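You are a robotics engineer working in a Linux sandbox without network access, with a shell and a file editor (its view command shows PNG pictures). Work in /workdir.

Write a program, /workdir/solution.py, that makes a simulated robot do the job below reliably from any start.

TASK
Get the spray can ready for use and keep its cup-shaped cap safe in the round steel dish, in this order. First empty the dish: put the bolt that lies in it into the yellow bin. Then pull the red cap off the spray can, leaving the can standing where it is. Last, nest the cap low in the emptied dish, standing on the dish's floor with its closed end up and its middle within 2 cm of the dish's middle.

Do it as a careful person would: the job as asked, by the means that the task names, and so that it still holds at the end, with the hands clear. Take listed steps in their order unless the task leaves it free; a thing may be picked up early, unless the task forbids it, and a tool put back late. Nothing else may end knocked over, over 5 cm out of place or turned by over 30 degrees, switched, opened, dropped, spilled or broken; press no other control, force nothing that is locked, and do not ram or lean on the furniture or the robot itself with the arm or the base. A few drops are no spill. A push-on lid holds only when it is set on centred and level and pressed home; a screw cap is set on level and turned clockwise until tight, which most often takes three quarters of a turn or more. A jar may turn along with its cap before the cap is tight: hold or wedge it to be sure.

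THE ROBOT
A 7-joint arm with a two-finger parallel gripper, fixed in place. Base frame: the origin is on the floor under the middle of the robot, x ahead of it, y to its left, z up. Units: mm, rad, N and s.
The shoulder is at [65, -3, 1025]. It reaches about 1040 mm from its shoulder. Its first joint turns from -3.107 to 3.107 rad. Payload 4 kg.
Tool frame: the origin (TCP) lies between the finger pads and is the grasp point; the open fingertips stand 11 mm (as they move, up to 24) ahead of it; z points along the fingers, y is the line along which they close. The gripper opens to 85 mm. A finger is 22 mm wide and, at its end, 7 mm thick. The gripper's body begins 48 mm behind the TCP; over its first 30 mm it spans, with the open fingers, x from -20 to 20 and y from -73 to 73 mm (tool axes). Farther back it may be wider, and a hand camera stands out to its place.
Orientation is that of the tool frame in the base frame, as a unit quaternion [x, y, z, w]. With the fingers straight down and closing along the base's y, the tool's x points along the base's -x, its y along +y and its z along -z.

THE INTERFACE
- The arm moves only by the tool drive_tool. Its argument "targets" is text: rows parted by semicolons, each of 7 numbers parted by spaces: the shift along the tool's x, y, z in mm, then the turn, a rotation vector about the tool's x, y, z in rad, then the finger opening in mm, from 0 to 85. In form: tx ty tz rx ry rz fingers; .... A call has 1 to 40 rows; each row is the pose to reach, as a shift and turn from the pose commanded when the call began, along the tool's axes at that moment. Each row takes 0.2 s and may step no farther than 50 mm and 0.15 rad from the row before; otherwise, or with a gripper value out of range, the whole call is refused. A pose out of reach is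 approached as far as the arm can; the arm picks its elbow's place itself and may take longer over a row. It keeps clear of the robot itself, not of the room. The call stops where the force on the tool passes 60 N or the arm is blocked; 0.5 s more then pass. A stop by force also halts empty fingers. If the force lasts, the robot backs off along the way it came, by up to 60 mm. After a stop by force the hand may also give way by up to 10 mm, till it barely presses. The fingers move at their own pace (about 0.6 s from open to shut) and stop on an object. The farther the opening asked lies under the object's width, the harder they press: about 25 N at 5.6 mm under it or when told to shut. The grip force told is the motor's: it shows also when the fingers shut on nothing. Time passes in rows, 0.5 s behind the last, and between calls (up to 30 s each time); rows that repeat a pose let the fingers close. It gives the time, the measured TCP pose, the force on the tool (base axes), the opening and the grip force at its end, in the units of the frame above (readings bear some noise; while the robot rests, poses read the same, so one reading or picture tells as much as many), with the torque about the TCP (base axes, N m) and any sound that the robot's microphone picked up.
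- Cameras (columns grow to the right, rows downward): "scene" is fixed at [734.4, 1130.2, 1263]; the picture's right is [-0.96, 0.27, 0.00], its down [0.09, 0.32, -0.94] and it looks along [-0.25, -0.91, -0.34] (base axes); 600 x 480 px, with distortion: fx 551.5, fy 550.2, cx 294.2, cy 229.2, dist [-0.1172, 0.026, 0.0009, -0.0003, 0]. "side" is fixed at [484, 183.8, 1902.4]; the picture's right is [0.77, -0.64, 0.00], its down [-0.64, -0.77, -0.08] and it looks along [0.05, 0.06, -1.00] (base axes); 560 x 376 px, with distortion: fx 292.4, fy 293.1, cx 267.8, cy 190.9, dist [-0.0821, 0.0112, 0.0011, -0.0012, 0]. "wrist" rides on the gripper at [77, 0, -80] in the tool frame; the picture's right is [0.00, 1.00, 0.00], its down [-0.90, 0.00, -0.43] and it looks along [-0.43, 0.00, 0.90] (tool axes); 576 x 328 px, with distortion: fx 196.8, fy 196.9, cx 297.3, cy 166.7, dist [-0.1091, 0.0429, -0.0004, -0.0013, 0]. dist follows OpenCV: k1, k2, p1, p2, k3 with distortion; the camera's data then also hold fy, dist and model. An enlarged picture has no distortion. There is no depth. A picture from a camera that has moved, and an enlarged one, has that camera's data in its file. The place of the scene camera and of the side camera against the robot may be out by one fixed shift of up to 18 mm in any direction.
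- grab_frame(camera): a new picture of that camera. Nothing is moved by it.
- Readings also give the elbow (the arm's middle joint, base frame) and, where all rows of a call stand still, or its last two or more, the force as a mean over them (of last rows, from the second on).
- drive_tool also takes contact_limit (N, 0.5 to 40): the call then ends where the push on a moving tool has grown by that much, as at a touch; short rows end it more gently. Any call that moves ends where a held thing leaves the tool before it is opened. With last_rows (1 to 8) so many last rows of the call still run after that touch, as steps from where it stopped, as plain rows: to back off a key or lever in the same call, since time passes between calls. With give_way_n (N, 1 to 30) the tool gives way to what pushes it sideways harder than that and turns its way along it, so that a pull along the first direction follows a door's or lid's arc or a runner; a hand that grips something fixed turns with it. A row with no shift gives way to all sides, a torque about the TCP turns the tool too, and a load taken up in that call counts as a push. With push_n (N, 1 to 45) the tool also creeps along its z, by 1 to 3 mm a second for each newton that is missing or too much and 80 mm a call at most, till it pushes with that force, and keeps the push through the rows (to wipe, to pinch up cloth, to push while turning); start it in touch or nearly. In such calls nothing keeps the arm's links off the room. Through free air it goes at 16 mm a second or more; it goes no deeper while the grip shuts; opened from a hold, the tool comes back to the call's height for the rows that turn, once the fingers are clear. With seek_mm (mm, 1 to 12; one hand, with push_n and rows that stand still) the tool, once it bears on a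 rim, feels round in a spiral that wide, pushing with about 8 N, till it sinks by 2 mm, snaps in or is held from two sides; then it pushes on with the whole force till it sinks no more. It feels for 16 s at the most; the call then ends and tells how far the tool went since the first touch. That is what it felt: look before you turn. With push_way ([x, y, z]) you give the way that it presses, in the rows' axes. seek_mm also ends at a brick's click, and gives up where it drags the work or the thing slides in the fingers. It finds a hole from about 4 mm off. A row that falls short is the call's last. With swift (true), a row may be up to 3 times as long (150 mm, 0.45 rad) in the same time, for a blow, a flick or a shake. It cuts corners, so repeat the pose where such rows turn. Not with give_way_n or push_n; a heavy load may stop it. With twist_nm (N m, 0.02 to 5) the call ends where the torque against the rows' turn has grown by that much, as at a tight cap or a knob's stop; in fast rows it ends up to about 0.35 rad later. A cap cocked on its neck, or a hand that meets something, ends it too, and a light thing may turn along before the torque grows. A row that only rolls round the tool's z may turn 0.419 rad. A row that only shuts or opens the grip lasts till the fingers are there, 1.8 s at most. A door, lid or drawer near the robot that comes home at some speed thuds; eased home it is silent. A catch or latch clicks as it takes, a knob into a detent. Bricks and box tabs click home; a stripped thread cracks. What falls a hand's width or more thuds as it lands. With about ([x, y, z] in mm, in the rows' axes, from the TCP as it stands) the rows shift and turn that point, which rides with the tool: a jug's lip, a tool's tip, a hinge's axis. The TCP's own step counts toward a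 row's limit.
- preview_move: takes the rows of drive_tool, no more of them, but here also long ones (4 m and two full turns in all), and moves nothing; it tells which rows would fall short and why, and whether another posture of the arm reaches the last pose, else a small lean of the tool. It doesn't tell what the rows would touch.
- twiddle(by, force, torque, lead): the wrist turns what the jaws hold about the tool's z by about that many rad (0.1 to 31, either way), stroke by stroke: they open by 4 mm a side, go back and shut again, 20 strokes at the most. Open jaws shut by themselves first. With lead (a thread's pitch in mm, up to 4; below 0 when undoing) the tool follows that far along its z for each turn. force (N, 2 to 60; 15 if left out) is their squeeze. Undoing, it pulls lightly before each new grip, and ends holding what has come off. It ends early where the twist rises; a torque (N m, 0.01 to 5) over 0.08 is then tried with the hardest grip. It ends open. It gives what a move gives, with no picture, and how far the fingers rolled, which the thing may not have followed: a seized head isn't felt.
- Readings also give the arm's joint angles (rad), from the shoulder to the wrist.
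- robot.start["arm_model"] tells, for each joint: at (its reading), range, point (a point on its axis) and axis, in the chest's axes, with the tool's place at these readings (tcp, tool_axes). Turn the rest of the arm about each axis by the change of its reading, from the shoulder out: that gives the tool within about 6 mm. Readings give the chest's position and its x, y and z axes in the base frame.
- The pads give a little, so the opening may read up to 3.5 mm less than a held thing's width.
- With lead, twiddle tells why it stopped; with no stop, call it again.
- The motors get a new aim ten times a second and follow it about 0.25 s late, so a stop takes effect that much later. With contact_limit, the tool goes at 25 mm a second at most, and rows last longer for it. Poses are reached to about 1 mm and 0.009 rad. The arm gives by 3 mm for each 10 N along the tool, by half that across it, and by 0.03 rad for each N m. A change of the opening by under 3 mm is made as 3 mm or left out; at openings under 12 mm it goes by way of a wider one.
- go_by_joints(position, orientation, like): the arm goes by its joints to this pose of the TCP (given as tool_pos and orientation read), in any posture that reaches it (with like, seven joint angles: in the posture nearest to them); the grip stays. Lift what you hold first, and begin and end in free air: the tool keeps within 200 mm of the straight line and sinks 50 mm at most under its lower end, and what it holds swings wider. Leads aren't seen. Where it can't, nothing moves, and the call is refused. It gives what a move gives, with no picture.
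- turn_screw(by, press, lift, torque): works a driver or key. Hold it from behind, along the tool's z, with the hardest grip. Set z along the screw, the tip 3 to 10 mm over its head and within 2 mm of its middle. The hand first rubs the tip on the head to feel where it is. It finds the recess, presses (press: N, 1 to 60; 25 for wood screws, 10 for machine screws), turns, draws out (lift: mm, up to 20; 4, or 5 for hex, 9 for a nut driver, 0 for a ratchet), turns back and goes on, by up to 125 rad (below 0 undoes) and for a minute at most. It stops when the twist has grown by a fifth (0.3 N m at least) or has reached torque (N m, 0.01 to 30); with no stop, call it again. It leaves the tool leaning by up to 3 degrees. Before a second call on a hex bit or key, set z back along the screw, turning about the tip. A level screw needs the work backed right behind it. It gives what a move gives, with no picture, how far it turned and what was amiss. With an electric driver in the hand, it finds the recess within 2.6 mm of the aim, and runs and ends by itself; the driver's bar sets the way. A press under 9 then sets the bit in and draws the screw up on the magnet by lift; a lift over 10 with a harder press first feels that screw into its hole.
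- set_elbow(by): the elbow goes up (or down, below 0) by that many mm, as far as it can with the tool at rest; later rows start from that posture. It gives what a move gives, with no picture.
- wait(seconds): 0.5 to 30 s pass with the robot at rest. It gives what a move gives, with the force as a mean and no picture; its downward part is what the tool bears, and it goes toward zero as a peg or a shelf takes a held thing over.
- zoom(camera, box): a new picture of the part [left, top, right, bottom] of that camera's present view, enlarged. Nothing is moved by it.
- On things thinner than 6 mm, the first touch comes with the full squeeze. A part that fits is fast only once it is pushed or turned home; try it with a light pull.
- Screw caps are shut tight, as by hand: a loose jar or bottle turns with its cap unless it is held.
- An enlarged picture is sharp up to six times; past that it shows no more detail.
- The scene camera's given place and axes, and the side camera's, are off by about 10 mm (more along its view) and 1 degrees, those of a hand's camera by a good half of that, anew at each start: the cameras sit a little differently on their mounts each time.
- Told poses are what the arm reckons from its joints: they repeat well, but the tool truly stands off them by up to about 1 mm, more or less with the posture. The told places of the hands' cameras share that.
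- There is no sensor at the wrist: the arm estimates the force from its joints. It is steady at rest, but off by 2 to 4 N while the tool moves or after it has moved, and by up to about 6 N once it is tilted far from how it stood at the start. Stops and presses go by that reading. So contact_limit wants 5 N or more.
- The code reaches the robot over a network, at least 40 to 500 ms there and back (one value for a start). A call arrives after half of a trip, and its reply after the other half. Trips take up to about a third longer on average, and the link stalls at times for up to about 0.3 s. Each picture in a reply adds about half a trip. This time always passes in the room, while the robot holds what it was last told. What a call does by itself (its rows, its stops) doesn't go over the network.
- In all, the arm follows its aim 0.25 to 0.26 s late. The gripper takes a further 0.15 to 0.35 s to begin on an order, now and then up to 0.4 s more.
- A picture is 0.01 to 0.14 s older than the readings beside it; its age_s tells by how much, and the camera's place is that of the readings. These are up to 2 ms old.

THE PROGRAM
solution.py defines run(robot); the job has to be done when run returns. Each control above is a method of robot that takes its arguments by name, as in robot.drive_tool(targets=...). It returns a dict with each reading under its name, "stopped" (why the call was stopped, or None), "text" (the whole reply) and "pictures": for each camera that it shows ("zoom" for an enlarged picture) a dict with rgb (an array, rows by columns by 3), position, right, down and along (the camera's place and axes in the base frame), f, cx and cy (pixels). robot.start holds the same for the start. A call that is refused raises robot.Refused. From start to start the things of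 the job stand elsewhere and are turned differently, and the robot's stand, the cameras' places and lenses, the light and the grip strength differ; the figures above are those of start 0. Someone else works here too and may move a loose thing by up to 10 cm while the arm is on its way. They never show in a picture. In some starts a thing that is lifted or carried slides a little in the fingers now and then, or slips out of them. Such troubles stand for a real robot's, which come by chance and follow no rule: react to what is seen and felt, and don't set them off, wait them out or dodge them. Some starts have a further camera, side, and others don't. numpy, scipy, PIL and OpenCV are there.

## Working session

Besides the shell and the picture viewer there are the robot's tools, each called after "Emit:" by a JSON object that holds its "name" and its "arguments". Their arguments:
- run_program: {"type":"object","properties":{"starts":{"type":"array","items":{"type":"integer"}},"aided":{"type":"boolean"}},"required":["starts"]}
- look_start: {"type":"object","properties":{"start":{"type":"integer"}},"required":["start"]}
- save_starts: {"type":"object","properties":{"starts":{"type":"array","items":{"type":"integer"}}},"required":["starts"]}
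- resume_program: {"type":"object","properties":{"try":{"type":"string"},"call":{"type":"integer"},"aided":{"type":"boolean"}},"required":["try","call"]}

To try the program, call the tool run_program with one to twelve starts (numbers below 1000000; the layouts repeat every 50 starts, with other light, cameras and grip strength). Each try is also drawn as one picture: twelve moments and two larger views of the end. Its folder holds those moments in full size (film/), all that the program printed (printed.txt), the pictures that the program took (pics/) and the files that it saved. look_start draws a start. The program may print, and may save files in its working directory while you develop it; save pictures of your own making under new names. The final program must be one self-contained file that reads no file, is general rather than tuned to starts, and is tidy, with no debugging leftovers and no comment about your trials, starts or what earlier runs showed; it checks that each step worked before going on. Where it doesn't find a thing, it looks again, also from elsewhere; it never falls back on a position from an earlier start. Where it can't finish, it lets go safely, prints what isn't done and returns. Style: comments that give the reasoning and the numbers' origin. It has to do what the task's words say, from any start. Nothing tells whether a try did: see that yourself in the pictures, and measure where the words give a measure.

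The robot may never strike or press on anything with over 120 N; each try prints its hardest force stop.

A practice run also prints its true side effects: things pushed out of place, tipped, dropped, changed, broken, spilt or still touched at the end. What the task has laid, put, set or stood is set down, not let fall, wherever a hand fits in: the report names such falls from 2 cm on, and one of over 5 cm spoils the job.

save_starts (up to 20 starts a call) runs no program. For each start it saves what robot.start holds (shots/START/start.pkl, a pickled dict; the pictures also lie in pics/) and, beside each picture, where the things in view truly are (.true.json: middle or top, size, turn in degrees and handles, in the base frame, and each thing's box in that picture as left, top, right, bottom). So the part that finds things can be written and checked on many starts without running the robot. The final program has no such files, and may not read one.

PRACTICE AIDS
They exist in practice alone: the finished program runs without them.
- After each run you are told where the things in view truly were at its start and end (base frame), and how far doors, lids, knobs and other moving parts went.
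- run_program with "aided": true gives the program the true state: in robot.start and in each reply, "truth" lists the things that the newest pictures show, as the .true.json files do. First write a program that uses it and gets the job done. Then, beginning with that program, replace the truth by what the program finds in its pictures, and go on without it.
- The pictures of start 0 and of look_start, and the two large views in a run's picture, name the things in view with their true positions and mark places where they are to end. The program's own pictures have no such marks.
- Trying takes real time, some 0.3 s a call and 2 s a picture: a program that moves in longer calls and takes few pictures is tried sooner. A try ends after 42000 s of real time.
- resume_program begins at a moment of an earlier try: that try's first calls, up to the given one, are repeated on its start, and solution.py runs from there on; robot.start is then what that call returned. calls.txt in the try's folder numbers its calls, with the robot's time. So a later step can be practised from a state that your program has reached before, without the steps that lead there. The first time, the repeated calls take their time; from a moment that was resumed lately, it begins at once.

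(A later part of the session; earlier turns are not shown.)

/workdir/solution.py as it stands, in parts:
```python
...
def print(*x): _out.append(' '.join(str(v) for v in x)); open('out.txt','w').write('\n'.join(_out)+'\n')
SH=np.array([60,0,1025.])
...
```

```bash
mkdir -p /workdir/dev && cd /workdir && cat > dev/m.py <<'EOF'
import numpy as np, cv2, pickle, builtins
from scipy.spatial.transform import Rotation as Rot
np.set_printoptions(precision=1,suppress=True,linewidth=200)
_out=[]
def log(*x): _out.append(' '.join(str(v) for v in x)); open('out.txt','w').write('\n'.join(_out)+'\n')
UP=np.array([0,0,1.]); SH=np.array([60,0,1025.])
def hand(az,tilt=0.0):
    z=np.array([np.sin(tilt)*np.cos(az),np.sin(tilt)*np.sin(az),-np.cos(tilt)]); x=np.array([np.cos(tilt)*np.cos(az),np.cos(tilt)*np.sin(az),np.sin(tilt)])
    return np.c_[x,np.cross(z,x),z]
def reach(p,R): return np.linalg.norm(np.array(p)-310*R[:,2]-SH)
def turn(v): return Rot.from_rotvec(v).as_matrix()
def rotvec(R): return Rot.from_matrix(R).as_rotvec()
class Arm:
    def __init__(s,robot):
        s.robot=robot; s.sounds=[]; s.grip=85.; s.truth={}; s.read(robot.start); s.cp,s.cR=s.p,s.R
    def read(s,rep):
        s.rep=rep; s.p=np.array(rep['tool_pos'],float); s.R=Rot.from_quat(rep['orientation']).as_matrix()
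        s.force=np.array(rep.get('mean force',rep['contact_force']),float); s.opening=rep['opening']
        s.sounds+=[l[7:] for l in rep.get('text','').split('\n') if l.startswith('heard')]
        for t in rep.get('truth',[]) or []: s.truth[t['name']]=t
    def follow(s,poses,grip=None,**kw):
        if grip is not None: s.grip=float(np.clip(grip,0,85))
        rows=[' '.join('%.4f'%v for v in [*(s.cR.T@(p-s.cp)),*rotvec(s.cR.T@R),s.grip]) for p,R in poses]
        s.read(s.robot.drive_tool(targets=';'.join(rows),**kw))
        s.cp,s.cR=(s.p,s.R) if s.rep['stopped'] else poses[-1]
        return s.rep['stopped']
    def move(s,p=None,R=None,grip=None,step=40,hold=0,**kw):
        p=s.cp if p is None else np.array(p,float); R=s.cR if R is None else R
        w=rotvec(s.cR.T@R); n=max(1,int(np.ceil(max(np.linalg.norm(p-s.cp)/step,np.linalg.norm(w)/0.14))))
        return s.follow([(s.cp+(p-s.cp)*f,s.cR@turn(w*f)) for f in [(i+1)/n for i in range(n)]+[1]*hold],grip,**kw)
    def swing(s,p,R,like):
        s.read(s.robot.go_by_joints(position=[float(x) for x in p],orientation=[float(x) for x in Rot.from_matrix(R).as_quat()],like=like)); s.cp,s.cR=np.array(p,float),R
EOF
cat > dev/p1.py <<'EOF'
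KAN='penetrating oil can'
def run(robot):
    a=Arm(robot); T=a.truth
    lid=lambda:np.array(T['lid']['centre'])
    def loose():
        s=' '.join(a.sounds); return s.rfind('pop')>s.rfind('snap')
    C=lid(); C0=C.copy(); az=np.arctan2(C[1],C[0]-60)
    for tilt in np.radians(np.arange(TILT,65,2.5)):
        R0=hand(az,tilt)
        if max(reach(C+[0,0,60],R0),reach(C-130*R0[:,2]+[0,0,15],R0))<705: break
    for d in np.radians(np.arange(0,91,10)):
        R0=hand(az+d,tilt)
        if reach(C-90*R0[:,2],R0)>300: break
    W=C-310*R0[:,2]
    a.swing(C-90*R0[:,2]+[0,0,30],R0,[np.arctan2(W[1],W[0]-60),0.7,0,1.1,0,0.6,0])
    for dd in (70,55,55): a.move(lid()-R0[:,2]*dd,R0,grip=85)
    C0=lid()
    side=R0[:,1]; fw=np.cross(UP,side); outw=np.r_[R0[:2,0],0]; outw/=np.linalg.norm(outw); B=np.c_[fw,side,UP]
    s,c=np.sin(tilt),np.cos(tilt)
    lo=max((OUT*s-17.7)/c,(-11-OUT*c)/s)
    res=['tilt %.0f'%np.degrees(tilt)]
    def st(tag):
        L,K=T['lid'],T[KAN]
        log(tag,'dp',(a.p-P0)@B,'rv',np.round(1000*rotvec(a.R@R0.T)@B),'F',a.force@B,'T %.2f'%(np.array(a.rep['wrist_torque'])@fw),'tl',L['tilt'],K['tilt'],'z',L['centre'][2],K['centre'][2],'o',a.opening,a.sounds,(a.rep['stopped'] or '')[:40])
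    for attempt in range(4):
        sg=1 if (lid()-C0)@side>0 else -1
        P0=np.r_[lid()[:2],910-DEEP-lo]-OUT*outw
        a.move(P0,R0,grip=85,hold=1); a.move(grip=0,hold=3); st('grip')
        N=a.rep['grasp_force']; f0=a.force.copy(); want=np.clip(RATIO*N,10,26)
        def q(t,dz,sh=0): return P0+dz*UP-sg*sh*side, turn(fw*sg*t)@R0
        dz=0
        for k in range(4):
            miss=want-(a.force-f0)[2]
            if miss<1.5: break
            dz-=miss/1.4; a.follow([q(0,dz)]*3); st(' press %.1f'%dz)
        P=(a.force-f0)[2]; sh=0; t=0; y0=(a.p-P0)@side
        for k in range(8):
            off=sg*((a.p-P0)@side-y0); sh1=sh+COMP*off+FF
            stop=a.follow([q(t+.01*i,dz,sh+(sh1-sh)*i/3) for i in (1,2,3)]); t+=.03; sh=sh1; st('  roll %.2f sh %.1f'%(t,sh))
            if loose() or stop: break
        res+=['| N %.0f P %.0f'%(N,P),'POP' if loose() else '---','t %.2f'%t,'cant',T[KAN]['tilt'],'stop' if stop else '']
        if loose():
            off=sg*((a.p-P0)@side-y0); tm=sg*rotvec(a.R@R0.T)@fw; t1=tm-max(off,0)/140
            if stop: a.move(*q(t1,0),hold=1)
            else: a.follow([q(t+(t1-t)*f,dz*(1-f),sh*(1-f)) for f in (.33,.67,1,1)])
            st(' relax %.2f'%t1); res+=['rel',T[KAN]['tilt']]
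            a.move(grip=a.opening+EASE,hold=3); st(' ease')
            a.move(*q(0,0),hold=1); st(' level')
        else:
            a.move(*q(t/2,0)); a.move(*q(0,0),hold=1); st(' back'); a.move(grip=85,hold=2); st(' open')
            if not loose(): continue
        a.move(np.r_[P0[:2]+OUT*outw[:2],938],R0,hold=1); st(' raised'); res+=['lid',T['lid']['tilt'],T['lid']['centre'][2]]
        a.move(grip=0,hold=3); st(' regrip')
        if not loose(): res+=['SNAP']; a.move(grip=85,hold=2); continue
        a.move(a.cp+[0,0,12],hold=1); st(' lift'); res+=['lift',T['lid']['centre'][2],T['lid']['tilt'],T[KAN]['centre'][2]]
        break
    print(*res,'moved',np.round(np.array(T[KAN]['centre'])-C0)[:2],a.sounds)
EOF
mk(){ (cat dev/m.py; echo "$2"; cat dev/$1) > solution.py; }; mk p1.py "TILT=35;OUT=5;DEEP=7;RATIO=.6;COMP=.6;FF=0.5;EASE=5"
```

```text
(no output)
```

Emit:
{"name": "run_program", "arguments": {"starts": [6,7,8,9,10,11,12,13], "aided": true}}

```text
start 6: the program ran to its end; ended at 31 s after 19 calls; force stops 0; side effects: lubricant can/cap is still touched; picture: runs/026_start6/film.png
truly, at the start (base frame, mm): bolt middle [585.0, 200.0, 803.0], turned -90.0 degrees; parts bin middle [556.0, -214.0, 842.0], turned -13.0 degrees; penetrating oil can middle [670.0, 552.0, 861.0], turned 108.0 degrees; lid middle [670.0, 552.0, 933.0], turned 108.0 degrees; parts dish top [585.0, 200.0, 794.0], turned -90.0 degrees; steel parts dish middle [585.0, 200.0, 801.0], turned -90.0 degrees
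truly, at the end (base frame, mm): bolt middle [585.0, 200.0, 803.0], turned -90.0 degrees; parts bin middle [556.0, -214.0, 842.0], turned -13.0 degrees; penetrating oil can middle [673.0, 548.0, 861.0], turned 108.0 degrees; lid middle [668.0, 550.0, 947.0], turned 124.0 degrees; parts dish top [585.0, 200.0, 794.0], turned -90.0 degrees; steel parts dish middle [585.0, 200.0, 801.0], turned -90.0 degrees; nipple tray middle [605.0, 920.0, 788.0], turned -90.0 degrees; large brown leaf middle [1071.0, 522.0, 782.0], turned -90.0 degrees; printed hang tag middle [1037.0, 716.0, 780.0], turned -90.0 degrees
tilt 35 | N 27 P 15 POP t 0.12 cant 0  rel 1 lid 5 934.0 lift 946.0 3 861.0 moved [ 3. -4.] ['pop']

start 7: the program ran to its end; ended at 114 s after 62 calls; force stops 0; side effects: lubricant can/cap is still touched; picture: runs/026_start7/film.png
truly, at the start (base frame, mm): bolt middle [535.0, 250.0, 803.0], turned -90.0 degrees; parts bin middle [517.0, -150.0, 842.0], turned -121.0 degrees; penetrating oil can middle [483.0, 561.0, 861.0], turned 154.0 degrees; lid middle [483.0, 561.0, 933.0], turned 154.0 degrees; parts dish top [535.0, 250.0, 794.0], turned -90.0 degrees; steel parts dish middle [535.0, 250.0, 801.0], turned -90.0 degrees
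truly, at the end (base frame, mm): bolt middle [535.0, 250.0, 803.0], turned -90.0 degrees; parts bin middle [517.0, -150.0, 842.0], turned -121.0 degrees; penetrating oil can middle [481.0, 552.0, 861.0], turned 155.0 degrees; lid middle [479.0, 558.0, 946.0], turned 140.0 degrees; parts dish top [535.0, 250.0, 794.0], turned -90.0 degrees; steel parts dish middle [535.0, 250.0, 801.0], turned -90.0 degrees
tilt 35 | N 44 P 25 POP t 0.15 cant 2  rel 1 lid 0 933.0 SNAP | N 45 P 25 POP t 0.12 cant 1  rel 1 lid 0 933.0 SNAP | N 45 P 26 POP t 0.09 cant 1  rel 0 lid 0 933.0 SNAP | N 44 P 25 POP t 0.15 cant 1  rel 1 lid 5 934.0 lift 946.0 6 861.0 moved [-2. -9.] ['pop', 'snap', 'pop', 'snap', 'pop', 'snap', 'pop']

start 8: the program ran to its end; ended at 29 s after 16 calls; force stops 0; side effects: lubricant can/cap is still touched; picture: runs/026_start8/film.png
truly, at the start (base frame, mm): bolt middle [535.0, 150.0, 803.0], turned -90.0 degrees; parts bin middle [490.0, -258.0, 842.0], turned 88.0 degrees; penetrating oil can middle [435.0, 371.0, 861.0], turned 149.0 degrees; lid middle [435.0, 371.0, 933.0], turned 149.0 degrees; parts dish top [535.0, 150.0, 794.0], turned -90.0 degrees
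truly, at the end (base frame, mm): bolt middle [535.0, 150.0, 803.0], turned -90.0 degrees; parts bin middle [490.0, -258.0, 842.0], turned 88.0 degrees; penetrating oil can middle [436.0, 370.0, 861.0], turned 147.0 degrees; lid middle [435.0, 371.0, 946.0], turned 142.0 degrees; parts dish top [535.0, 150.0, 794.0], turned -90.0 degrees; steel parts dish middle [535.0, 150.0, 801.0], turned -90.0 degrees
tilt 35 | N 32 P 20 POP t 0.09 cant 1  rel 0 lid 0 934.0 lift 946.0 0 861.0 moved [ 1. -1.] ['pop']

start 9: the program ran to its end; ended at 37 s after 18 calls; force stops 0; side effects: lubricant can/cap is still touched; picture: runs/026_start9/film.png
truly, at the start (base frame, mm): bolt middle [535.0, 150.0, 803.0], turned -90.0 degrees; parts bin middle [493.0, -266.0, 842.0], turned -17.0 degrees; penetrating oil can middle [483.0, 449.0, 861.0], turned -56.0 degrees; lid middle [483.0, 449.0, 933.0], turned -56.0 degrees; parts dish top [535.0, 150.0, 794.0], turned -90.0 degrees; steel parts dish middle [535.0, 150.0, 801.0], turned -90.0 degrees
truly, at the end (base frame, mm): bolt middle [535.0, 150.0, 803.0], turned -90.0 degrees; parts bin middle [493.0, -266.0, 842.0], turned -17.0 degrees; penetrating oil can middle [484.0, 444.0, 861.0], turned -52.0 degrees; lid middle [494.0, 462.0, 946.0], turned -81.0 degrees; parts dish top [535.0, 150.0, 794.0], turned -90.0 degrees; steel parts dish middle [535.0, 150.0, 801.0], turned -90.0 degrees
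tilt 35 | N 26 P 15 POP t 0.12 cant 1  rel 0 lid 29 932.0 lift 946.0 27 861.0 moved [ 1. -5.] ['pop']

start 10: the program ran to its end; ended at 48 s after 31 calls; force stops 0; side effects: lubricant can/cap is still touched; picture: runs/026_start10/film.png
truly, at the start (base frame, mm): bolt middle [535.0, 200.0, 803.0], turned -90.0 degrees; parts bin middle [522.0, -173.0, 842.0], turned -145.0 degrees; penetrating oil can middle [529.0, 543.0, 861.0], turned -2.0 degrees; lid middle [529.0, 543.0, 933.0], turned -2.0 degrees; parts dish top [535.0, 200.0, 794.0], turned -90.0 degrees; steel parts dish middle [535.0, 200.0, 801.0], turned -90.0 degrees
truly, at the end (base frame, mm): bolt middle [535.0, 200.0, 803.0], turned -90.0 degrees; parts bin middle [522.0, -173.0, 842.0], turned -145.0 degrees; penetrating oil can middle [528.0, 539.0, 861.0], turned 0.0 degrees; lid middle [528.0, 540.0, 946.0], turned -2.0 degrees; parts dish top [535.0, 200.0, 794.0], turned -90.0 degrees; steel parts dish middle [535.0, 200.0, 801.0], turned -90.0 degrees; nipple tray middle [555.0, 920.0, 788.0], turned -90.0 degrees
tilt 35 | N 35 P 21 POP t 0.12 cant 1  rel 1 lid 0 933.0 SNAP | N 36 P 21 POP t 0.06 cant 1 stop rel 1 lid 0 934.0 lift 946.0 1 861.0 moved [-1. -4.] ['pop', 'snap', 'pop']

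start 11: the program ran to its end; ended at 75 s after 44 calls; force stops 0; side effects: none; picture: runs/026_start11/film.png
truly, at the start (base frame, mm): bolt middle [535.0, 250.0, 803.0], turned -90.0 degrees; parts bin middle [573.0, -44.0, 842.0], turned -5.0 degrees; penetrating oil can middle [548.0, 414.0, 861.0], turned 30.0 degrees; lid middle [548.0, 414.0, 933.0], turned 30.0 degrees; parts dish top [535.0, 250.0, 794.0], turned -90.0 degrees
truly, at the end (base frame, mm): bolt middle [535.0, 250.0, 803.0], turned -90.0 degrees; parts bin middle [573.0, -44.0, 842.0], turned -5.0 degrees; penetrating oil can middle [549.0, 406.0, 861.0], turned 31.0 degrees; lid middle [548.0, 406.0, 932.0], turned 29.0 degrees; parts dish top [535.0, 250.0, 794.0], turned -90.0 degrees; steel parts dish middle [535.0, 250.0, 801.0], turned -90.0 degrees
tilt 35 | N 22 P 12 POP t 0.09 cant 0  rel 0 lid 0 932.0 SNAP | N 21 P 12 --- t 0.06 cant 0 stop | N 21 P 13 --- t 0.06 cant 1 stop | N 20 P 11 --- t 0.06 cant 1 stop moved [ 1. -8.] ['pop', 'snap']

start 12: the program ran to its end; ended at 30 s after 18 calls; force stops 0; side effects: lubricant can/cap is still touched; picture: runs/026_start12/film.png
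truly, at the start (base frame, mm): bolt middle [485.0, 200.0, 803.0], turned -90.0 degrees; parts bin middle [478.0, -120.0, 842.0], turned 89.0 degrees; penetrating oil can middle [480.0, 498.0, 861.0], turned -9.0 degrees; lid middle [480.0, 498.0, 933.0], turned -9.0 degrees; parts dish top [485.0, 200.0, 794.0], turned -90.0 degrees; steel parts dish middle [485.0, 200.0, 801.0], turned -90.0 degrees
truly, at the end (base frame, mm): bolt middle [485.0, 200.0, 803.0], turned -90.0 degrees; parts bin middle [478.0, -120.0, 842.0], turned 89.0 degrees; penetrating oil can middle [481.0, 496.0, 861.0], turned -9.0 degrees; lid middle [480.0, 498.0, 945.0], turned -9.0 degrees; parts dish top [485.0, 200.0, 794.0], turned -90.0 degrees; steel parts dish middle [485.0, 200.0, 801.0], turned -90.0 degrees
tilt 35 | N 33 P 19 POP t 0.12 cant 1  rel 0 lid 0 934.0 lift 945.0 0 861.0 moved [ 1. -2.] ['pop']

start 13: the program ran to its end; ended at 91 s after 54 calls; force stops 0; side effects: lubricant can/cap is still touched; picture: runs/026_start13/film.png
truly, at the start (base frame, mm): bolt middle [535.0, 200.0, 803.0], turned -90.0 degrees; parts bin middle [557.0, -228.0, 842.0], turned -162.0 degrees; penetrating oil can middle [626.0, 531.0, 861.0], turned -45.0 degrees; lid middle [626.0, 531.0, 933.0], turned -45.0 degrees; parts dish top [535.0, 200.0, 794.0], turned -90.0 degrees
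truly, at the end (base frame, mm): bolt middle [535.0, 200.0, 803.0], turned -90.0 degrees; parts bin middle [557.0, -228.0, 842.0], turned -162.0 degrees; penetrating oil can middle [615.0, 529.0, 861.0], turned -35.0 degrees; lid middle [612.0, 534.0, 948.0], turned -32.0 degrees; parts dish top [535.0, 200.0, 794.0], turned -90.0 degrees; steel parts dish middle [535.0, 200.0, 801.0], turned -90.0 degrees; nipple tray middle [555.0, 920.0, 788.0], turned -90.0 degrees; large brown leaf middle [1021.0, 522.0, 782.0], turned -90.0 degrees; printed hang tag middle [987.0, 716.0, 780.0], turned -90.0 degrees
tilt 35 | N 30 P 16 --- t 0.09 cant 2 stop | N 30 P 17 --- t 0.09 cant 1 stop | N 30 P 17 --- t 0.12 cant 3 stop | N 30 P 17 POP t 0.15 cant 0  rel 2 lid 4 934.0 lift 947.0 1 861.0 moved [-11.  -2.] ['pop']
```

```bash
cd /workdir; for i in 7 9 11 13; do echo == $i; head -${N:-22} runs/026_start$i/out.txt | sed 's/  */ /g'; done
```

```text
== 7
grip dp [-0.2 0.2 -0. ] rv [0. 2. 2.] F [-0.2 -1.5 -2.2] T -0.36 tl 0 0 z 933.0 861.0 o 65.5 [] 
 press -18.6 dp [1.6 0. 0.2] rv [-4. 24. 2.] F [-6.2 -1.4 17.9] T -0.47 tl 1 1 z 933.0 861.0 o 65.5 [] 
 press -22.8 dp [2.3 0. 0.3] rv [-5. 28. 2.] F [-7.4 -1.1 22.5] T -0.46 tl 1 1 z 934.0 861.0 o 65.5 [] 
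 roll 0.03 sh 0.5 dp [ 3.5 -1.5 0.7] rv [-19. 26. 4.] F [-6.2 -2.1 22.2] T -0.04 tl 2 2 z 934.0 862.0 o 65.5 [] 
 roll 0.06 sh 1.9 dp [ 3.7 -2.8 0.4] rv [-38. 31. 4.] F [-5.2 -4.4 21.8] T 0.36 tl 2 2 z 934.0 862.0 o 65.5 [] 
 roll 0.09 sh 4.1 dp [ 3.6 -3.4 0.1] rv [-53. 34. 9.] F [-5.3 -4.5 21. ] T 1.18 tl 2 2 z 934.0 862.0 o 65.5 [] 
 roll 0.12 sh 6.7 dp [ 4.1 -4.5 0.3] rv [-68. 33. 21.] F [-3.3 -7.2 21.2] T 1.50 tl 3 3 z 934.0 862.0 o 65.5 [] 
 roll 0.15 sh 9.9 dp [ 3.7 -3.4 -1.3] rv [-89. 34. 20.] F [-2.9 -9.6 19.9] T 1.50 tl 3 2 z 934.0 862.0 o 65.5 ['pop'] 
 relax 0.06 dp [ 0.1 -0.4 0.9] rv [-68. 1. -3.] F [ 0.8 -1.3 -1.9] T -0.15 tl 2 1 z 936.0 864.0 o 66.0 ['pop'] 
 ease dp [0.5 0. 0.9] rv [-68. 1. -3.] F [ 0.7 -1.3 -1.9] T -0.18 tl 0 0 z 933.0 861.0 o 71.2 ['pop', 'snap'] 
 level dp [-0.2 0.1 -0.4] rv [1. 1. 2.] F [ 1. -0.6 -1.3] T -0.24 tl 0 0 z 933.0 861.0 o 70.7 ['pop', 'snap'] 
 raised dp [ 5.2 -0.3 17.4] rv [ 4. -0. 3.] F [-0.2 -1. -2.2] T -0.12 tl 0 0 z 933.0 861.0 o 70.7 ['pop', 'snap'] 
 regrip dp [ 5. 0.4 17.7] rv [3. 2. 3.] F [-0. -0.3 -2. ] T -0.06 tl 1 1 z 933.0 861.0 o 64.7 ['pop', 'snap'] 
grip dp [-0.2 -0.2 0.6] rv [3. 2. 3.] F [-0.7 -0.6 -0.9] T -0.05 tl 0 0 z 933.0 861.0 o 65.5 ['pop', 'snap'] 
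 press -18.6 dp [1.8 0. 1.2] rv [-3. 22. 2.] F [-6.2 -1.1 17.9] T -0.36 tl 1 1 z 934.0 861.0 o 65.3 ['pop', 'snap'] 
 press -23.7 dp [3. 0. 1.2] rv [-1. 30. 1.] F [-7. -0.8 23.9] T -0.27 tl 2 2 z 934.0 862.0 o 65.3 ['pop', 'snap'] 
 roll 0.03 sh 0.5 dp [3.6 0.9 1.3] rv [ 9. 30. -3.] F [-6.8 0.3 23.8] T -0.65 tl 2 2 z 934.0 862.0 o 65.3 ['pop', 'snap'] 
 roll 0.06 sh 1.6 dp [3.6 1.7 0.9] rv [30. 31. -3.] F [-5.7 1.1 22.7] T -1.13 tl 2 2 z 934.0 862.0 o 65.5 ['pop', 'snap'] 
 roll 0.09 sh 3.1 dp [3.8 3.1 0.8] rv [ 49. 30. -11.] F [-4.5 3.7 21.6] T -1.28 tl 2 2 z 934.0 862.0 o 65.5 ['pop', 'snap'] 
 roll 0.12 sh 5.4 dp [ 3.4 1.5 -1.4] rv [77. 27. -4.] F [-5. 4.7 19.2] T -1.21 tl 2 1 z 934.0 861.0 o 65.5 ['pop', 'snap', 'pop'] 
 relax 0.07 dp [ 0.4 -0.3 0.1] rv [69. -1. -2.] F [-0.9 -0.7 -1.5] T -0.24 tl 2 1 z 935.0 863.0 o 65.5 ['pop', 'snap', 'pop'] 
 ease dp [ 0.3 -0.6 -0.1] rv [69. -1. -2.] F [-0.3 -1.4 -2.1] T -0.22 tl 0 0 z 933.0 861.0 o 71.2 ['pop', 'snap', 'pop', 'snap'] 
== 9
grip dp [-0.6 0. -0. ] rv [-4. 3. -1.] F [ 0.3 -0.9 0.9] T -0.10 tl 0 0 z 933.0 861.0 o 65.5 [] 
 press -11.0 dp [ 1.5 -0.3 0.2] rv [-1. 18. -0.] F [-3.7 -0.1 14.3] T -0.06 tl 1 1 z 933.0 861.0 o 65.5 [] 
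 press -12.5 dp [ 1.7 -0.3 -0. ] rv [-3. 19. -3.] F [-3.9 0.2 16.4] T -0.07 tl 1 1 z 933.0 861.0 o 65.5 [] 
 roll 0.03 sh 0.5 dp [ 1.3 0.2 -1. ] rv [-21. 18. -2.] F [-3. 0.3 13.8] T 0.11 tl 1 1 z 933.0 861.0 o 65.5 [] 
 roll 0.06 sh 0.7 dp [ 1.9 -1.1 -1.1] rv [-43. 18. 1.] F [-2.3 -1. 15. ] T 0.49 tl 1 1 z 933.0 861.0 o 66.1 [] 
 roll 0.09 sh 1.7 dp [ 2.5 -2.8 -0.7] rv [-61. 19. 9.] F [-1.3 -2.8 13.3] T 0.81 tl 2 2 z 934.0 862.0 o 66.1 [] 
 roll 0.12 sh 3.7 dp [ 2.1 -1.6 -2.4] rv [-90. 15. 4.] F [ 0.3 -2.8 12.2] T 1.00 tl 2 1 z 933.0 861.0 o 66.1 ['pop'] 
 relax 0.08 dp [-0.2 -0.1 0.6] rv [-81. -3. -2.] F [ 0.2 -0.2 0.6] T -0.03 tl 2 0 z 936.0 864.0 o 66.1 ['pop'] 
 ease dp [-0.1 0.1 0.4] rv [-79. -0. -2.] F [0.6 0.3 0.3] T 0.02 tl 2 0 z 935.0 861.0 o 71.6 ['pop'] 
 level dp [-0.1 -0.3 0.1] rv [-0. -0. -1.] F [ 1.1 -0.1 0.9] T 0.09 tl 0 0 z 934.0 861.0 o 71.6 ['pop'] 
 raised dp [ 5.5 -0.5 17. ] rv [-0. -0. -1.] F [ 0.7 -0.7 -0.7] T -0.20 tl 29 0 z 932.0 861.0 o 71.6 ['pop'] 
 regrip dp [ 5.1 -0.1 16.9] rv [-0. -0. -1.] F [ 0.9 -0.7 -0.5] T -0.19 tl 27 0 z 934.0 861.0 o 66.1 ['pop'] 
 lift dp [ 5.2 -0.8 29.4] rv [-0. -0. -1.] F [ 1.2 -0.7 -0.2] T -0.14 tl 27 0 z 946.0 861.0 o 66.1 ['pop'] 
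== 11
grip dp [-0.1 -0.2 0.2] rv [-0. -3. 0.] F [-0.4 -0.3 0.6] T 0.07 tl 0 0 z 933.0 861.0 o 65.2 [] 
 press -9.2 dp [ 0.8 -0.2 0.3] rv [ 1. 11. 0.] F [-4.3 0.5 11.1] T 0.10 tl 0 0 z 933.0 861.0 o 65.2 [] 
 press -10.9 dp [ 0.7 0.1 -0.1] rv [ 1. 13. -2.] F [-4.8 0.5 12.9] T 0.16 tl 0 0 z 933.0 861.0 o 65.2 [] 
 roll 0.03 sh 0.5 dp [ 1. 0.3 -1.4] rv [-18. 11. -3.] F [-4. 0.3 12.2] T 0.33 tl 0 0 z 933.0 861.0 o 65.2 [] 
 roll 0.06 sh 0.9 dp [ 1.5 -1.8 -1.4] rv [-42. 16. 3.] F [-1.4 -1.2 11.7] T 0.65 tl 1 1 z 933.0 861.0 o 65.5 [] 
 roll 0.09 sh 2.6 dp [ 1.7 -1. -2.8] rv [-65. 9. -0.] F [-0.1 -2.4 9. ] T 0.67 tl 1 0 z 933.0 861.0 o 65.5 ['pop'] 
 relax 0.06 dp [ 0.7 0.1 -1. ] rv [-57. -1. 1.] F [-0.2 -0.4 -2.6] T -0.16 tl 1 0 z 935.0 863.0 o 65.5 ['pop'] 
 ease dp [ 0.4 0.3 -0. ] rv [-57. -1. 1.] F [-0.3 -0.4 -0.1] T -0.04 tl 0 0 z 932.0 861.0 o 70.3 ['pop', 'snap'] 
 level dp [0.3 0.3 0.2] rv [-6. -1. 1.] F [-0.1 -0.7 0.4] T -0.06 tl 0 0 z 932.0 861.0 o 70.3 ['pop', 'snap'] 
 raised dp [ 4.9 0. 17.6] rv [ 3. 1. -0.] F [-0.3 -0.7 -0.4] T -0.06 tl 0 0 z 932.0 861.0 o 70.3 ['pop', 'snap'] 
 regrip dp [ 4.4 -0. 17.6] rv [-1. 1. -1.] F [-0.6 0.8 0.5] T -0.14 tl 1 1 z 933.0 861.0 o 64.8 ['pop', 'snap'] 
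grip dp [0. 0.1 0.2] rv [-0. 4. -1.] F [-0.9 -1. 0.3] T -0.14 tl 0 0 z 932.0 861.0 o 65.5 ['pop', 'snap'] 
 press -8.8 dp [0.4 0.3 0.1] rv [-1. 17. 0.] F [-3.1 -1.1 11.1] T -0.17 tl 0 0 z 932.0 861.0 o 65.2 ['pop', 'snap'] 
 press -10.0 dp [ 0.9 -0.1 -0.1] rv [-4. 16. -3.] F [-3.4 -0.7 12.6] T -0.30 tl 1 1 z 933.0 861.0 o 65.2 ['pop', 'snap'] 
 roll 0.03 sh 0.5 dp [ 1.1 0.9 -0.5] rv [17. 8. 2.] F [-4.4 -1.8 11.3] T -0.64 tl 0 0 z 932.0 861.0 o 65.2 ['pop', 'snap'] 
 roll 0.06 sh 1.6 dp [ 0.9 1.3 -0.9] rv [30. 10. -4.] F [-1.1 -2.7 0.8] T -0.02 tl 0 0 z 933.0 861.0 o 65.5 ['pop', 'snap'] stopped in row 3: the held thing left th
 back dp [ 0.7 0.1 -0.5] rv [ 7. -2. 3.] F [ 0.1 -1.4 0.5] T -0.10 tl 1 1 z 933.0 861.0 o 65.2 ['pop', 'snap'] 
 open dp [ 0.6 0.1 -0.5] rv [-1. 2. 3.] F [-0.1 -0.7 0.9] T -0.11 tl 0 0 z 932.0 861.0 o 85.2 ['pop', 'snap'] 
grip dp [ 0.2 0.3 -0.5] rv [0. 4. 4.] F [-0.9 0.1 1.2] T 0.04 tl 0 0 z 932.0 861.0 o 65.2 ['pop', 'snap'] 
 press -9.0 dp [ 0.7 0. -0.8] rv [-0. 13. 2.] F [-3.9 0.7 11. ] T -0.06 tl 0 0 z 932.0 861.0 o 65.2 ['pop', 'snap'] 
 press -11.0 dp [ 1.1 -0. -1. ] rv [-3. 16. 1.] F [-5.1 0.7 13.9] T -0.12 tl 0 0 z 933.0 861.0 o 65.2 ['pop', 'snap'] 
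 roll 0.03 sh 0.5 dp [ 1.7 0.8 -1.3] rv [19. 13. -3.] F [-3.6 0.5 12. ] T -0.63 tl 1 1 z 933.0 861.0 o 65.2 ['pop', 'snap'] 
== 13
grip dp [-0.4 -0.1 0.5] rv [2. 2. 1.] F [-0.8 0.6 0.7] T 0.01 tl 0 0 z 933.0 861.0 o 66.0 [] 
 press -12.6 dp [ 1.2 -0.2 0.5] rv [ 2. 18. 1.] F [-4.4 0.5 12. ] T -0.00 tl 1 1 z 933.0 861.0 o 66.0 [] 
 press -17.2 dp [ 2.2 -0.2 1. ] rv [ 5. 23. 2.] F [-6.7 0.6 15.7] T 0.11 tl 1 1 z 933.0 861.0 o 66.0 [] 
 press -19.1 dp [ 2.7 -0.3 1. ] rv [ 2. 27. -0.] F [-6.7 0.6 17.1] T 0.05 tl 1 1 z 934.0 861.0 o 66.0 [] 
 roll 0.03 sh 0.5 dp [ 2.5 -0.8 0.1] rv [-21. 24. 3.] F [-5.6 0.7 17.3] T 0.55 tl 1 1 z 933.0 861.0 o 66.0 [] 
 roll 0.06 sh 1.3 dp [ 2.9 -2. -0.1] rv [-41. 27. 7.] F [-3.8 1.1 17.4] T 0.81 tl 1 1 z 934.0 862.0 o 66.4 [] 
 roll 0.09 sh 2.9 dp [ 2.7 -2.7 -1.1] rv [-56. 25. 6.] F [-0.2 1.8 1.1] T 0.36 tl 2 2 z 934.0 862.0 o 66.4 [] stopped in row 3: the held thing left th
 back dp [ 0.3 0.1 -0.6] rv [-8. 2. -4.] F [-1.2 -0. -1.4] T -0.01 tl 2 2 z 934.0 862.0 o 66.4 [] 
 open dp [ 0.5 0.3 -0.2] rv [-8. 2. -2.] F [-1.4 0. 0. ] T 0.01 tl 0 0 z 933.0 861.0 o 85.2 [] 
grip dp [ 0.5 0.1 -0.3] rv [-8. 2. -2.] F [-1.5 1.4 -0.5] T 0.25 tl 0 0 z 933.0 861.0 o 66.0 [] 
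 press -12.6 dp [ 1. -0.1 -0.3] rv [-8. 16. -0.] F [-5. 0.4 12.1] T 0.07 tl 0 0 z 933.0 861.0 o 66.0 [] 
 press -16.3 dp [ 1.2 -0. -0.3] rv [-9. 20. -2.] F [-5.9 0. 15.4] T -0.02 tl 0 0 z 933.0 861.0 o 66.0 [] 
 press -17.6 dp [ 1.8 -0.1 -0.5] rv [-6. 23. -1.] F [-6.2 -0.3 16.4] T -0.06 tl 1 1 z 933.0 861.0 o 66.0 [] 
 roll 0.03 sh 0.5 dp [ 2.2 -0.3 -1. ] rv [-23. 26. 1.] F [-5.4 -0. 15.7] T 0.42 tl 1 1 z 933.0 861.0 o 66.0 [] 
 roll 0.06 sh 1.1 dp [ 2.6 -1. -1. ] rv [-38. 25. -1.] F [-4.3 0.6 15.7] T 0.68 tl 1 1 z 933.0 861.0 o 66.4 [] 
 roll 0.09 sh 2.2 dp [ 3. -2. -1.2] rv [-57. 18. 3.] F [-1.7 2. 0.3] T 0.34 tl 1 1 z 934.0 861.0 o 66.4 [] stopped in row 3: the held thing left th
 back dp [ 0.5 -0.6 -0.6] rv [-2. 0. 2.] F [-1.2 1.1 -1.7] T 0.17 tl 2 2 z 934.0 862.0 o 66.0 [] 
 open dp [ 0.5 -0.4 -0.6] rv [-2. 0. 2.] F [-0.7 1. -0.6] T 0.07 tl 0 0 z 933.0 861.0 o 85.2 [] 
grip dp [ 0.5 -0.4 0.2] rv [2. 0. 3.] F [-0.1 1.1 1.1] T 0.29 tl 0 0 z 933.0 861.0 o 65.6 [] 
 press -12.8 dp [ 1.4 -0.7 0.3] rv [ 2. 13. 3.] F [-4.3 0.4 12.9] T 0.36 tl 1 1 z 933.0 861.0 o 65.6 [] 
 press -17.1 dp [ 2.2 -0.6 0.4] rv [ 2. 23. 4.] F [-5.9 1.5 16.8] T 0.35 tl 1 1 z 933.0 861.0 o 65.6 [] 
 press -18.6 dp [ 2.4 -0.1 -0.8] rv [ 3. 23. 2.] F [-6.1 0.4 17.7] T 0.29 tl 1 1 z 933.0 861.0 o 65.6 [] 
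```

```bash
cd /workdir && cat > dev/p2.py <<'EOF'
KAN='penetrating oil can'
def run(robot):
    a=Arm(robot); T=a.truth
    lid=lambda:np.array(T['lid']['centre'])
    can=lambda:np.array(T[KAN]['centre'])
    def loose():
        s=' '.join(a.sounds); return s.rfind('pop')>s.rfind('snap')
    C=lid(); C0=C.copy(); az=np.arctan2(C[1],C[0]-60)
    for tilt in np.radians(np.arange(TILT,65,2.5)):
        R0=hand(az,tilt)
        if max(reach(C+[0,0,60],R0),reach(C-130*R0[:,2]+[0,0,15],R0))<705: break
    for d in np.radians(np.arange(0,91,10)):
        R0=hand(az+d,tilt)
        if reach(C-90*R0[:,2],R0)>300: break
    W=C-310*R0[:,2]
    a.swing(C-90*R0[:,2]+[0,0,30],R0,[np.arctan2(W[1],W[0]-60),0.7,0,1.1,0,0.6,0])
    for dd in (70,55,55): a.move(lid()-R0[:,2]*dd,R0,grip=85)
    C0=lid()
    side=R0[:,1]; fw=np.cross(UP,side); outw=np.r_[R0[:2,0],0]; outw/=np.linalg.norm(outw); B=np.c_[fw,side,UP]
    s,c=np.sin(tilt),np.cos(tilt)
    def st(tag):
        L,K=T['lid'],T[KAN]
        log(tag,'dp',(a.p-P0)@B,'rv',np.round(1000*rotvec(a.R@R0.T)@B),'F',a.force@B,'T %.2f'%(np.array(a.rep['wrist_torque'])@fw),'tl',L['tilt'],K['tilt'],'z',L['centre'][2],K['centre'][2],np.round((lid()-can())@B[:,:2]),'o',a.opening,a.sounds[-1:],'STOP' if a.rep['stopped'] else '')
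    log('RES tilt %.0f swing %.0f'%(np.degrees(tilt),np.degrees(d)))
    for attempt,(OUT,DEEP,RATIO,EXTRA) in enumerate(TRIALS):
        lo=max((OUT*s-17.7)/c,(-11-OUT*c)/s)
        res=['RES',(OUT,DEEP,RATIO,EXTRA),'z0',lid()[2]]; a.sounds.clear()
        sg=1 if (lid()-C0)@side>0 else -1
        P0=np.r_[lid()[:2],910-DEEP-lo]-OUT*outw
        a.move(P0,R0,grip=85,hold=1); a.move(grip=0,hold=3); st('grip')
        N=a.rep['grasp_force']; f0=a.force.copy(); want=np.clip(RATIO*N,10,26)
        # aim offset: (fw, side, up, pitch, roll)
        def q(u): return P0+B@u[:3], turn(side*u[3]+fw*u[4])@R0
        def meas(): r=rotvec(a.R@R0.T); return np.r_[(a.p-P0)@B,r@side,r@fw]
        def go(u1,n=3,hold=0):
            nonlocal u
            stop=a.follow([q(u+(u1-u)*min(1,(i+1)/n)) for i in range(n+hold)]); u=u1.copy()
            if stop: st('   stop'); a.follow([q(u)]*3)
        u=np.zeros(5); m0=meas()
        for k in range(4):
            miss=want-(a.force-f0)[2]
            if miss<1.5: break
            e=meas()-m0; go(u+[-.7*e[0],-.7*e[1],-miss/1.4,-.7*e[3],0],1,2); st(' press %.1f'%u[2])
        P=(a.force-f0)[2]
        for k in range(8):
            e=meas()-m0; go(u+[-.6*e[0],-.6*e[1]-sg*.5,0,-.6*e[3],sg*.03]); st('  roll %.2f sh %.1f'%(u[4],u[1]))
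            if loose(): break
        res+=['| N %.0f P %.0f'%(N,P),'POP' if loose() else '---','t %.2f'%abs(u[4]),'cant',T[KAN]['tilt']]
        if loose():
            if EXTRA: go(u+[0,0,0,0,sg*EXTRA]); st('  extra')
            e=meas(); go(np.array([0,0,e[2]-REST,0,e[4]-sg*max(sg*e[1],0)/140]),3,1)
            st(' relax'); res+=['rel',T[KAN]['tilt'],can()[2]]
            a.move(grip=a.opening+EASE,hold=3); st(' ease')
            a.move(*q(np.zeros(5)),hold=1); st(' level')
            a.move(grip=85,hold=1); st(' open')
        else:
            go(np.zeros(5),4,1); st(' back'); a.move(grip=85,hold=2); st(' open')
            if not loose(): log(*res); continue
        a.move(np.r_[P0[:2]+OUT*outw[:2],938],R0,hold=1); st(' raised'); res+=['lid',T['lid']['tilt'],T['lid']['centre'][2]]
        if not loose(): log(*res,'SNAP'); continue
        a.move(grip=0,hold=3); st(' regrip')
        a.move(a.cp+[0,0,12],hold=1); st(' lift'); res+=['lift',T['lid']['centre'][2],T['lid']['tilt'],T[KAN]['centre'][2]]
        log(*res,a.sounds)
        if T['lid']['tilt']>10: break
        a.move(a.cp+np.r_[(can()-lid())[:2],0]); a.move(a.cp-[0,0,11]); a.move(grip=85,hold=2); a.move(grip=0,hold=3); p=a.cp.copy()
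        for dz in range(-4,-33,-4):
            a.move(p+[0,0,dz],hold=1)
            if not loose(): break
        a.move(p); a.move(grip=85,hold=2)
        if loose(): break
    a.move(grip=85,hold=2)
EOF
cat > mk <<'EOF'
#!/bin/bash
(cat dev/m.py; echo "$2"; cat dev/$1) > solution.py
EOF
chmod +x mk; ./mk p2.py "TILT=35;EASE=5;REST=3;TRIALS=[(5,6,.6,.04),(5,6,.6,0),(10,6,.5,.04),(10,6,.5,0)]"
```

```text
(no output)
```

Emit:
{"name": "run_program", "arguments": {"starts": [7,9,10,11,13,14], "aided": true}}

```text
start 7: the program ran to its end; ended at 105 s after 60 calls; force stops 0; side effects: none; picture: runs/027_start7/film.png
truly, at the start (base frame, mm): bolt middle [535.0, 250.0, 803.0], turned -90.0 degrees; parts bin middle [517.0, -150.0, 842.0], turned -121.0 degrees; penetrating oil can middle [483.0, 561.0, 861.0], turned 154.0 degrees; lid middle [483.0, 561.0, 933.0], turned 154.0 degrees; parts dish top [535.0, 250.0, 794.0], turned -90.0 degrees; steel parts dish middle [535.0, 250.0, 801.0], turned -90.0 degrees
truly, at the end (base frame, mm): bolt middle [535.0, 250.0, 803.0], turned -90.0 degrees; parts bin middle [517.0, -150.0, 842.0], turned -121.0 degrees; penetrating oil can middle [481.0, 564.0, 861.0], turned 153.0 degrees; lid middle [481.0, 565.0, 932.0], turned 155.0 degrees; parts dish top [535.0, 250.0, 794.0], turned -90.0 degrees; steel parts dish middle [535.0, 250.0, 801.0], turned -90.0 degrees; nipple tray middle [555.0, 970.0, 788.0], turned -90.0 degrees

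start 9: the program ran to its end; ended at 126 s after 71 calls; force stops 0; side effects: none; picture: runs/027_start9/film.png
truly, at the start (base frame, mm): bolt middle [535.0, 150.0, 803.0], turned -90.0 degrees; parts bin middle [493.0, -266.0, 842.0], turned -17.0 degrees; penetrating oil can middle [483.0, 449.0, 861.0], turned -56.0 degrees; lid middle [483.0, 449.0, 933.0], turned -56.0 degrees; parts dish top [535.0, 150.0, 794.0], turned -90.0 degrees; steel parts dish middle [535.0, 150.0, 801.0], turned -90.0 degrees
truly, at the end (base frame, mm): bolt middle [535.0, 150.0, 803.0], turned -90.0 degrees; parts bin middle [493.0, -266.0, 842.0], turned -17.0 degrees; penetrating oil can middle [489.0, 452.0, 861.0], turned -53.0 degrees; lid middle [489.0, 453.0, 932.0], turned -55.0 degrees; parts dish top [535.0, 150.0, 794.0], turned -90.0 degrees; steel parts dish middle [535.0, 150.0, 801.0], turned -90.0 degrees

start 10: the program ran to its end; ended at 115 s after 86 calls; force stops 0; side effects: none; picture: runs/027_start10/film.png
truly, at the start (base frame, mm): bolt middle [535.0, 200.0, 803.0], turned -90.0 degrees; parts bin middle [522.0, -173.0, 842.0], turned -145.0 degrees; penetrating oil can middle [529.0, 543.0, 861.0], turned -2.0 degrees; lid middle [529.0, 543.0, 933.0], turned -2.0 degrees; parts dish top [535.0, 200.0, 794.0], turned -90.0 degrees; steel parts dish middle [535.0, 200.0, 801.0], turned -90.0 degrees
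truly, at the end (base frame, mm): bolt middle [535.0, 200.0, 803.0], turned -90.0 degrees; parts bin middle [522.0, -173.0, 842.0], turned -145.0 degrees; penetrating oil can middle [534.0, 533.0, 861.0], turned 1.0 degrees; lid middle [534.0, 532.0, 932.0], turned -4.0 degrees; parts dish top [535.0, 200.0, 794.0], turned -90.0 degrees; steel parts dish middle [535.0, 200.0, 801.0], turned -90.0 degrees; nipple tray middle [555.0, 920.0, 788.0], turned -90.0 degrees

start 11: the program ran to its end; ended at 114 s after 61 calls; force stops 0; side effects: none; picture: runs/027_start11/film.png
truly, at the start (base frame, mm): bolt middle [535.0, 250.0, 803.0], turned -90.0 degrees; parts bin middle [573.0, -44.0, 842.0], turned -5.0 degrees; penetrating oil can middle [548.0, 414.0, 861.0], turned 30.0 degrees; lid middle [548.0, 414.0, 933.0], turned 30.0 degrees; parts dish top [535.0, 250.0, 794.0], turned -90.0 degrees
truly, at the end (base frame, mm): bolt middle [535.0, 250.0, 803.0], turned -90.0 degrees; parts bin middle [573.0, -44.0, 842.0], turned -5.0 degrees; penetrating oil can middle [532.0, 439.0, 861.0], turned 33.0 degrees; lid middle [531.0, 440.0, 933.0], turned 30.0 degrees; parts dish top [535.0, 250.0, 794.0], turned -90.0 degrees; steel parts dish middle [535.0, 250.0, 801.0], turned -90.0 degrees

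start 13: the program ran to its end; ended at 112 s after 67 calls; force stops 0; side effects: none; picture: runs/027_start13/film.png
truly, at the start (base frame, mm): bolt middle [535.0, 200.0, 803.0], turned -90.0 degrees; parts bin middle [557.0, -228.0, 842.0], turned -162.0 degrees; penetrating oil can middle [626.0, 531.0, 861.0], turned -45.0 degrees; lid middle [626.0, 531.0, 933.0], turned -45.0 degrees; parts dish top [535.0, 200.0, 794.0], turned -90.0 degrees
truly, at the end (base frame, mm): bolt middle [535.0, 200.0, 803.0], turned -90.0 degrees; parts bin middle [557.0, -228.0, 842.0], turned -162.0 degrees; penetrating oil can middle [633.0, 530.0, 861.0], turned -38.0 degrees; lid middle [633.0, 531.0, 932.0], turned -38.0 degrees; parts dish top [535.0, 200.0, 794.0], turned -90.0 degrees; steel parts dish middle [535.0, 200.0, 801.0], turned -90.0 degrees; large brown leaf middle [1021.0, 522.0, 782.0], turned -90.0 degrees; nipple tray middle [555.0, 920.0, 788.0], turned -90.0 degrees; printed hang tag middle [987.0, 716.0, 780.0], turned -90.0 degrees; hang tag cord middle [1026.0, 610.0, 782.0]

start 14: the program ran to its end; ended at 92 s after 59 calls; force stops 0; side effects: lubricant can/cap is still touched; picture: runs/027_start14/film.png
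truly, at the start (base frame, mm): bolt middle [485.0, 200.0, 803.0], turned -90.0 degrees; parts bin middle [528.0, -57.0, 842.0], turned 9.0 degrees; penetrating oil can middle [441.0, 355.0, 861.0], turned -12.0 degrees; lid middle [441.0, 355.0, 933.0], turned -12.0 degrees; parts dish top [485.0, 200.0, 794.0], turned -90.0 degrees; steel parts dish middle [485.0, 200.0, 801.0], turned -90.0 degrees
truly, at the end (base frame, mm): bolt middle [485.0, 200.0, 803.0], turned -90.0 degrees; parts bin middle [528.0, -57.0, 842.0], turned 9.0 degrees; penetrating oil can middle [412.0, 384.0, 861.0], turned -15.0 degrees; lid middle [412.0, 384.0, 933.0], turned -15.0 degrees; parts dish top [485.0, 200.0, 794.0], turned -90.0 degrees; steel parts dish middle [485.0, 200.0, 801.0], turned -90.0 degrees
```

```bash
cd /workdir; for d in runs/027_*; do echo $d; grep RES $d/out.txt | cut -c5-; done
```

```text
runs/027_start10
tilt 35 swing 0
(5, 6, 0.6, 0.04) z0 933.0 | N 35 P 21 POP t 0.09 cant 0 rel 0 861.0 lid 0 934.0 lift 945.0 0 861.0 ['pop']
(5, 6, 0.6, 0) z0 933.0 | N 36 P 21 POP t 0.09 cant 0 rel 0 861.0 lid 0 934.0 lift 946.0 0 861.0 ['pop']
(10, 6, 0.5, 0.04) z0 933.0 | N 36 P 18 POP t 0.12 cant 0 rel 0 861.0 lid 0 932.0 SNAP
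(10, 6, 0.5, 0) z0 932.0 | N 36 P 17 --- t 0.24 cant 7
runs/027_start11
tilt 35 swing 0
(5, 6, 0.6, 0.04) z0 933.0 | N 21 P 11 --- t 0.24 cant 8
(5, 6, 0.6, 0) z0 933.0 | N 21 P 13 --- t 0.24 cant 8
(10, 6, 0.5, 0.04) z0 933.0 | N 21 P 10 --- t 0.24 cant 7
(10, 6, 0.5, 0) z0 933.0 | N 21 P 10 --- t 0.24 cant 7
runs/027_start13
tilt 35 swing 0
(5, 6, 0.6, 0.04) z0 933.0 | N 29 P 16 POP t 0.09 cant 0 rel 0 861.0 lid 0 932.0 SNAP
(5, 6, 0.6, 0) z0 932.0 | N 30 P 17 --- t 0.24 cant 4
(10, 6, 0.5, 0.04) z0 932.0 | N 29 P 14 --- t 0.24 cant 7
(10, 6, 0.5, 0) z0 932.0 | N 30 P 14 --- t 0.24 cant 8
runs/027_start14
tilt 35 swing 0
(5, 6, 0.6, 0.04) z0 933.0 | N 24 P 15 --- t 0.24 cant 6
(5, 6, 0.6, 0) z0 933.0 | N 24 P 15 --- t 0.24 cant 5
(10, 6, 0.5, 0.04) z0 933.0 | N 24 P 13 --- t 0.24 cant 5
(10, 6, 0.5, 0) z0 934.0 | N 24 P 16 --- t 0.24 cant 7
runs/027_start7
tilt 35 swing 0
(5, 6, 0.6, 0.04) z0 933.0 | N 45 P 25 POP t 0.12 cant 1 rel 0 861.0 lid 0 932.0 SNAP
(5, 6, 0.6, 0) z0 932.0 | N 45 P 26 --- t 0.24 cant 9
(10, 6, 0.5, 0.04) z0 932.0 | N 45 P 22 POP t 0.12 cant 1 rel 2 862.0 lid 1 933.0 SNAP
(10, 6, 0.5, 0) z0 933.0 | N 45 P 21 POP t 0.06 cant 0 rel 1 861.0 lid 0 932.0 SNAP
runs/027_start9
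tilt 35 swing 0
(5, 6, 0.6, 0.04) z0 933.0 | N 26 P 15 POP t 0.09 cant 0 rel 0 861.0 lid 0 932.0 SNAP
(5, 6, 0.6, 0) z0 932.0 | N 26 P 15 --- t 0.24 cant 8
(10, 6, 0.5, 0.04) z0 932.0 | N 25 P 12 --- t 0.24 cant 10
(10, 6, 0.5, 0) z0 932.0 | N 26 P 12 --- t 0.24 cant 10
```

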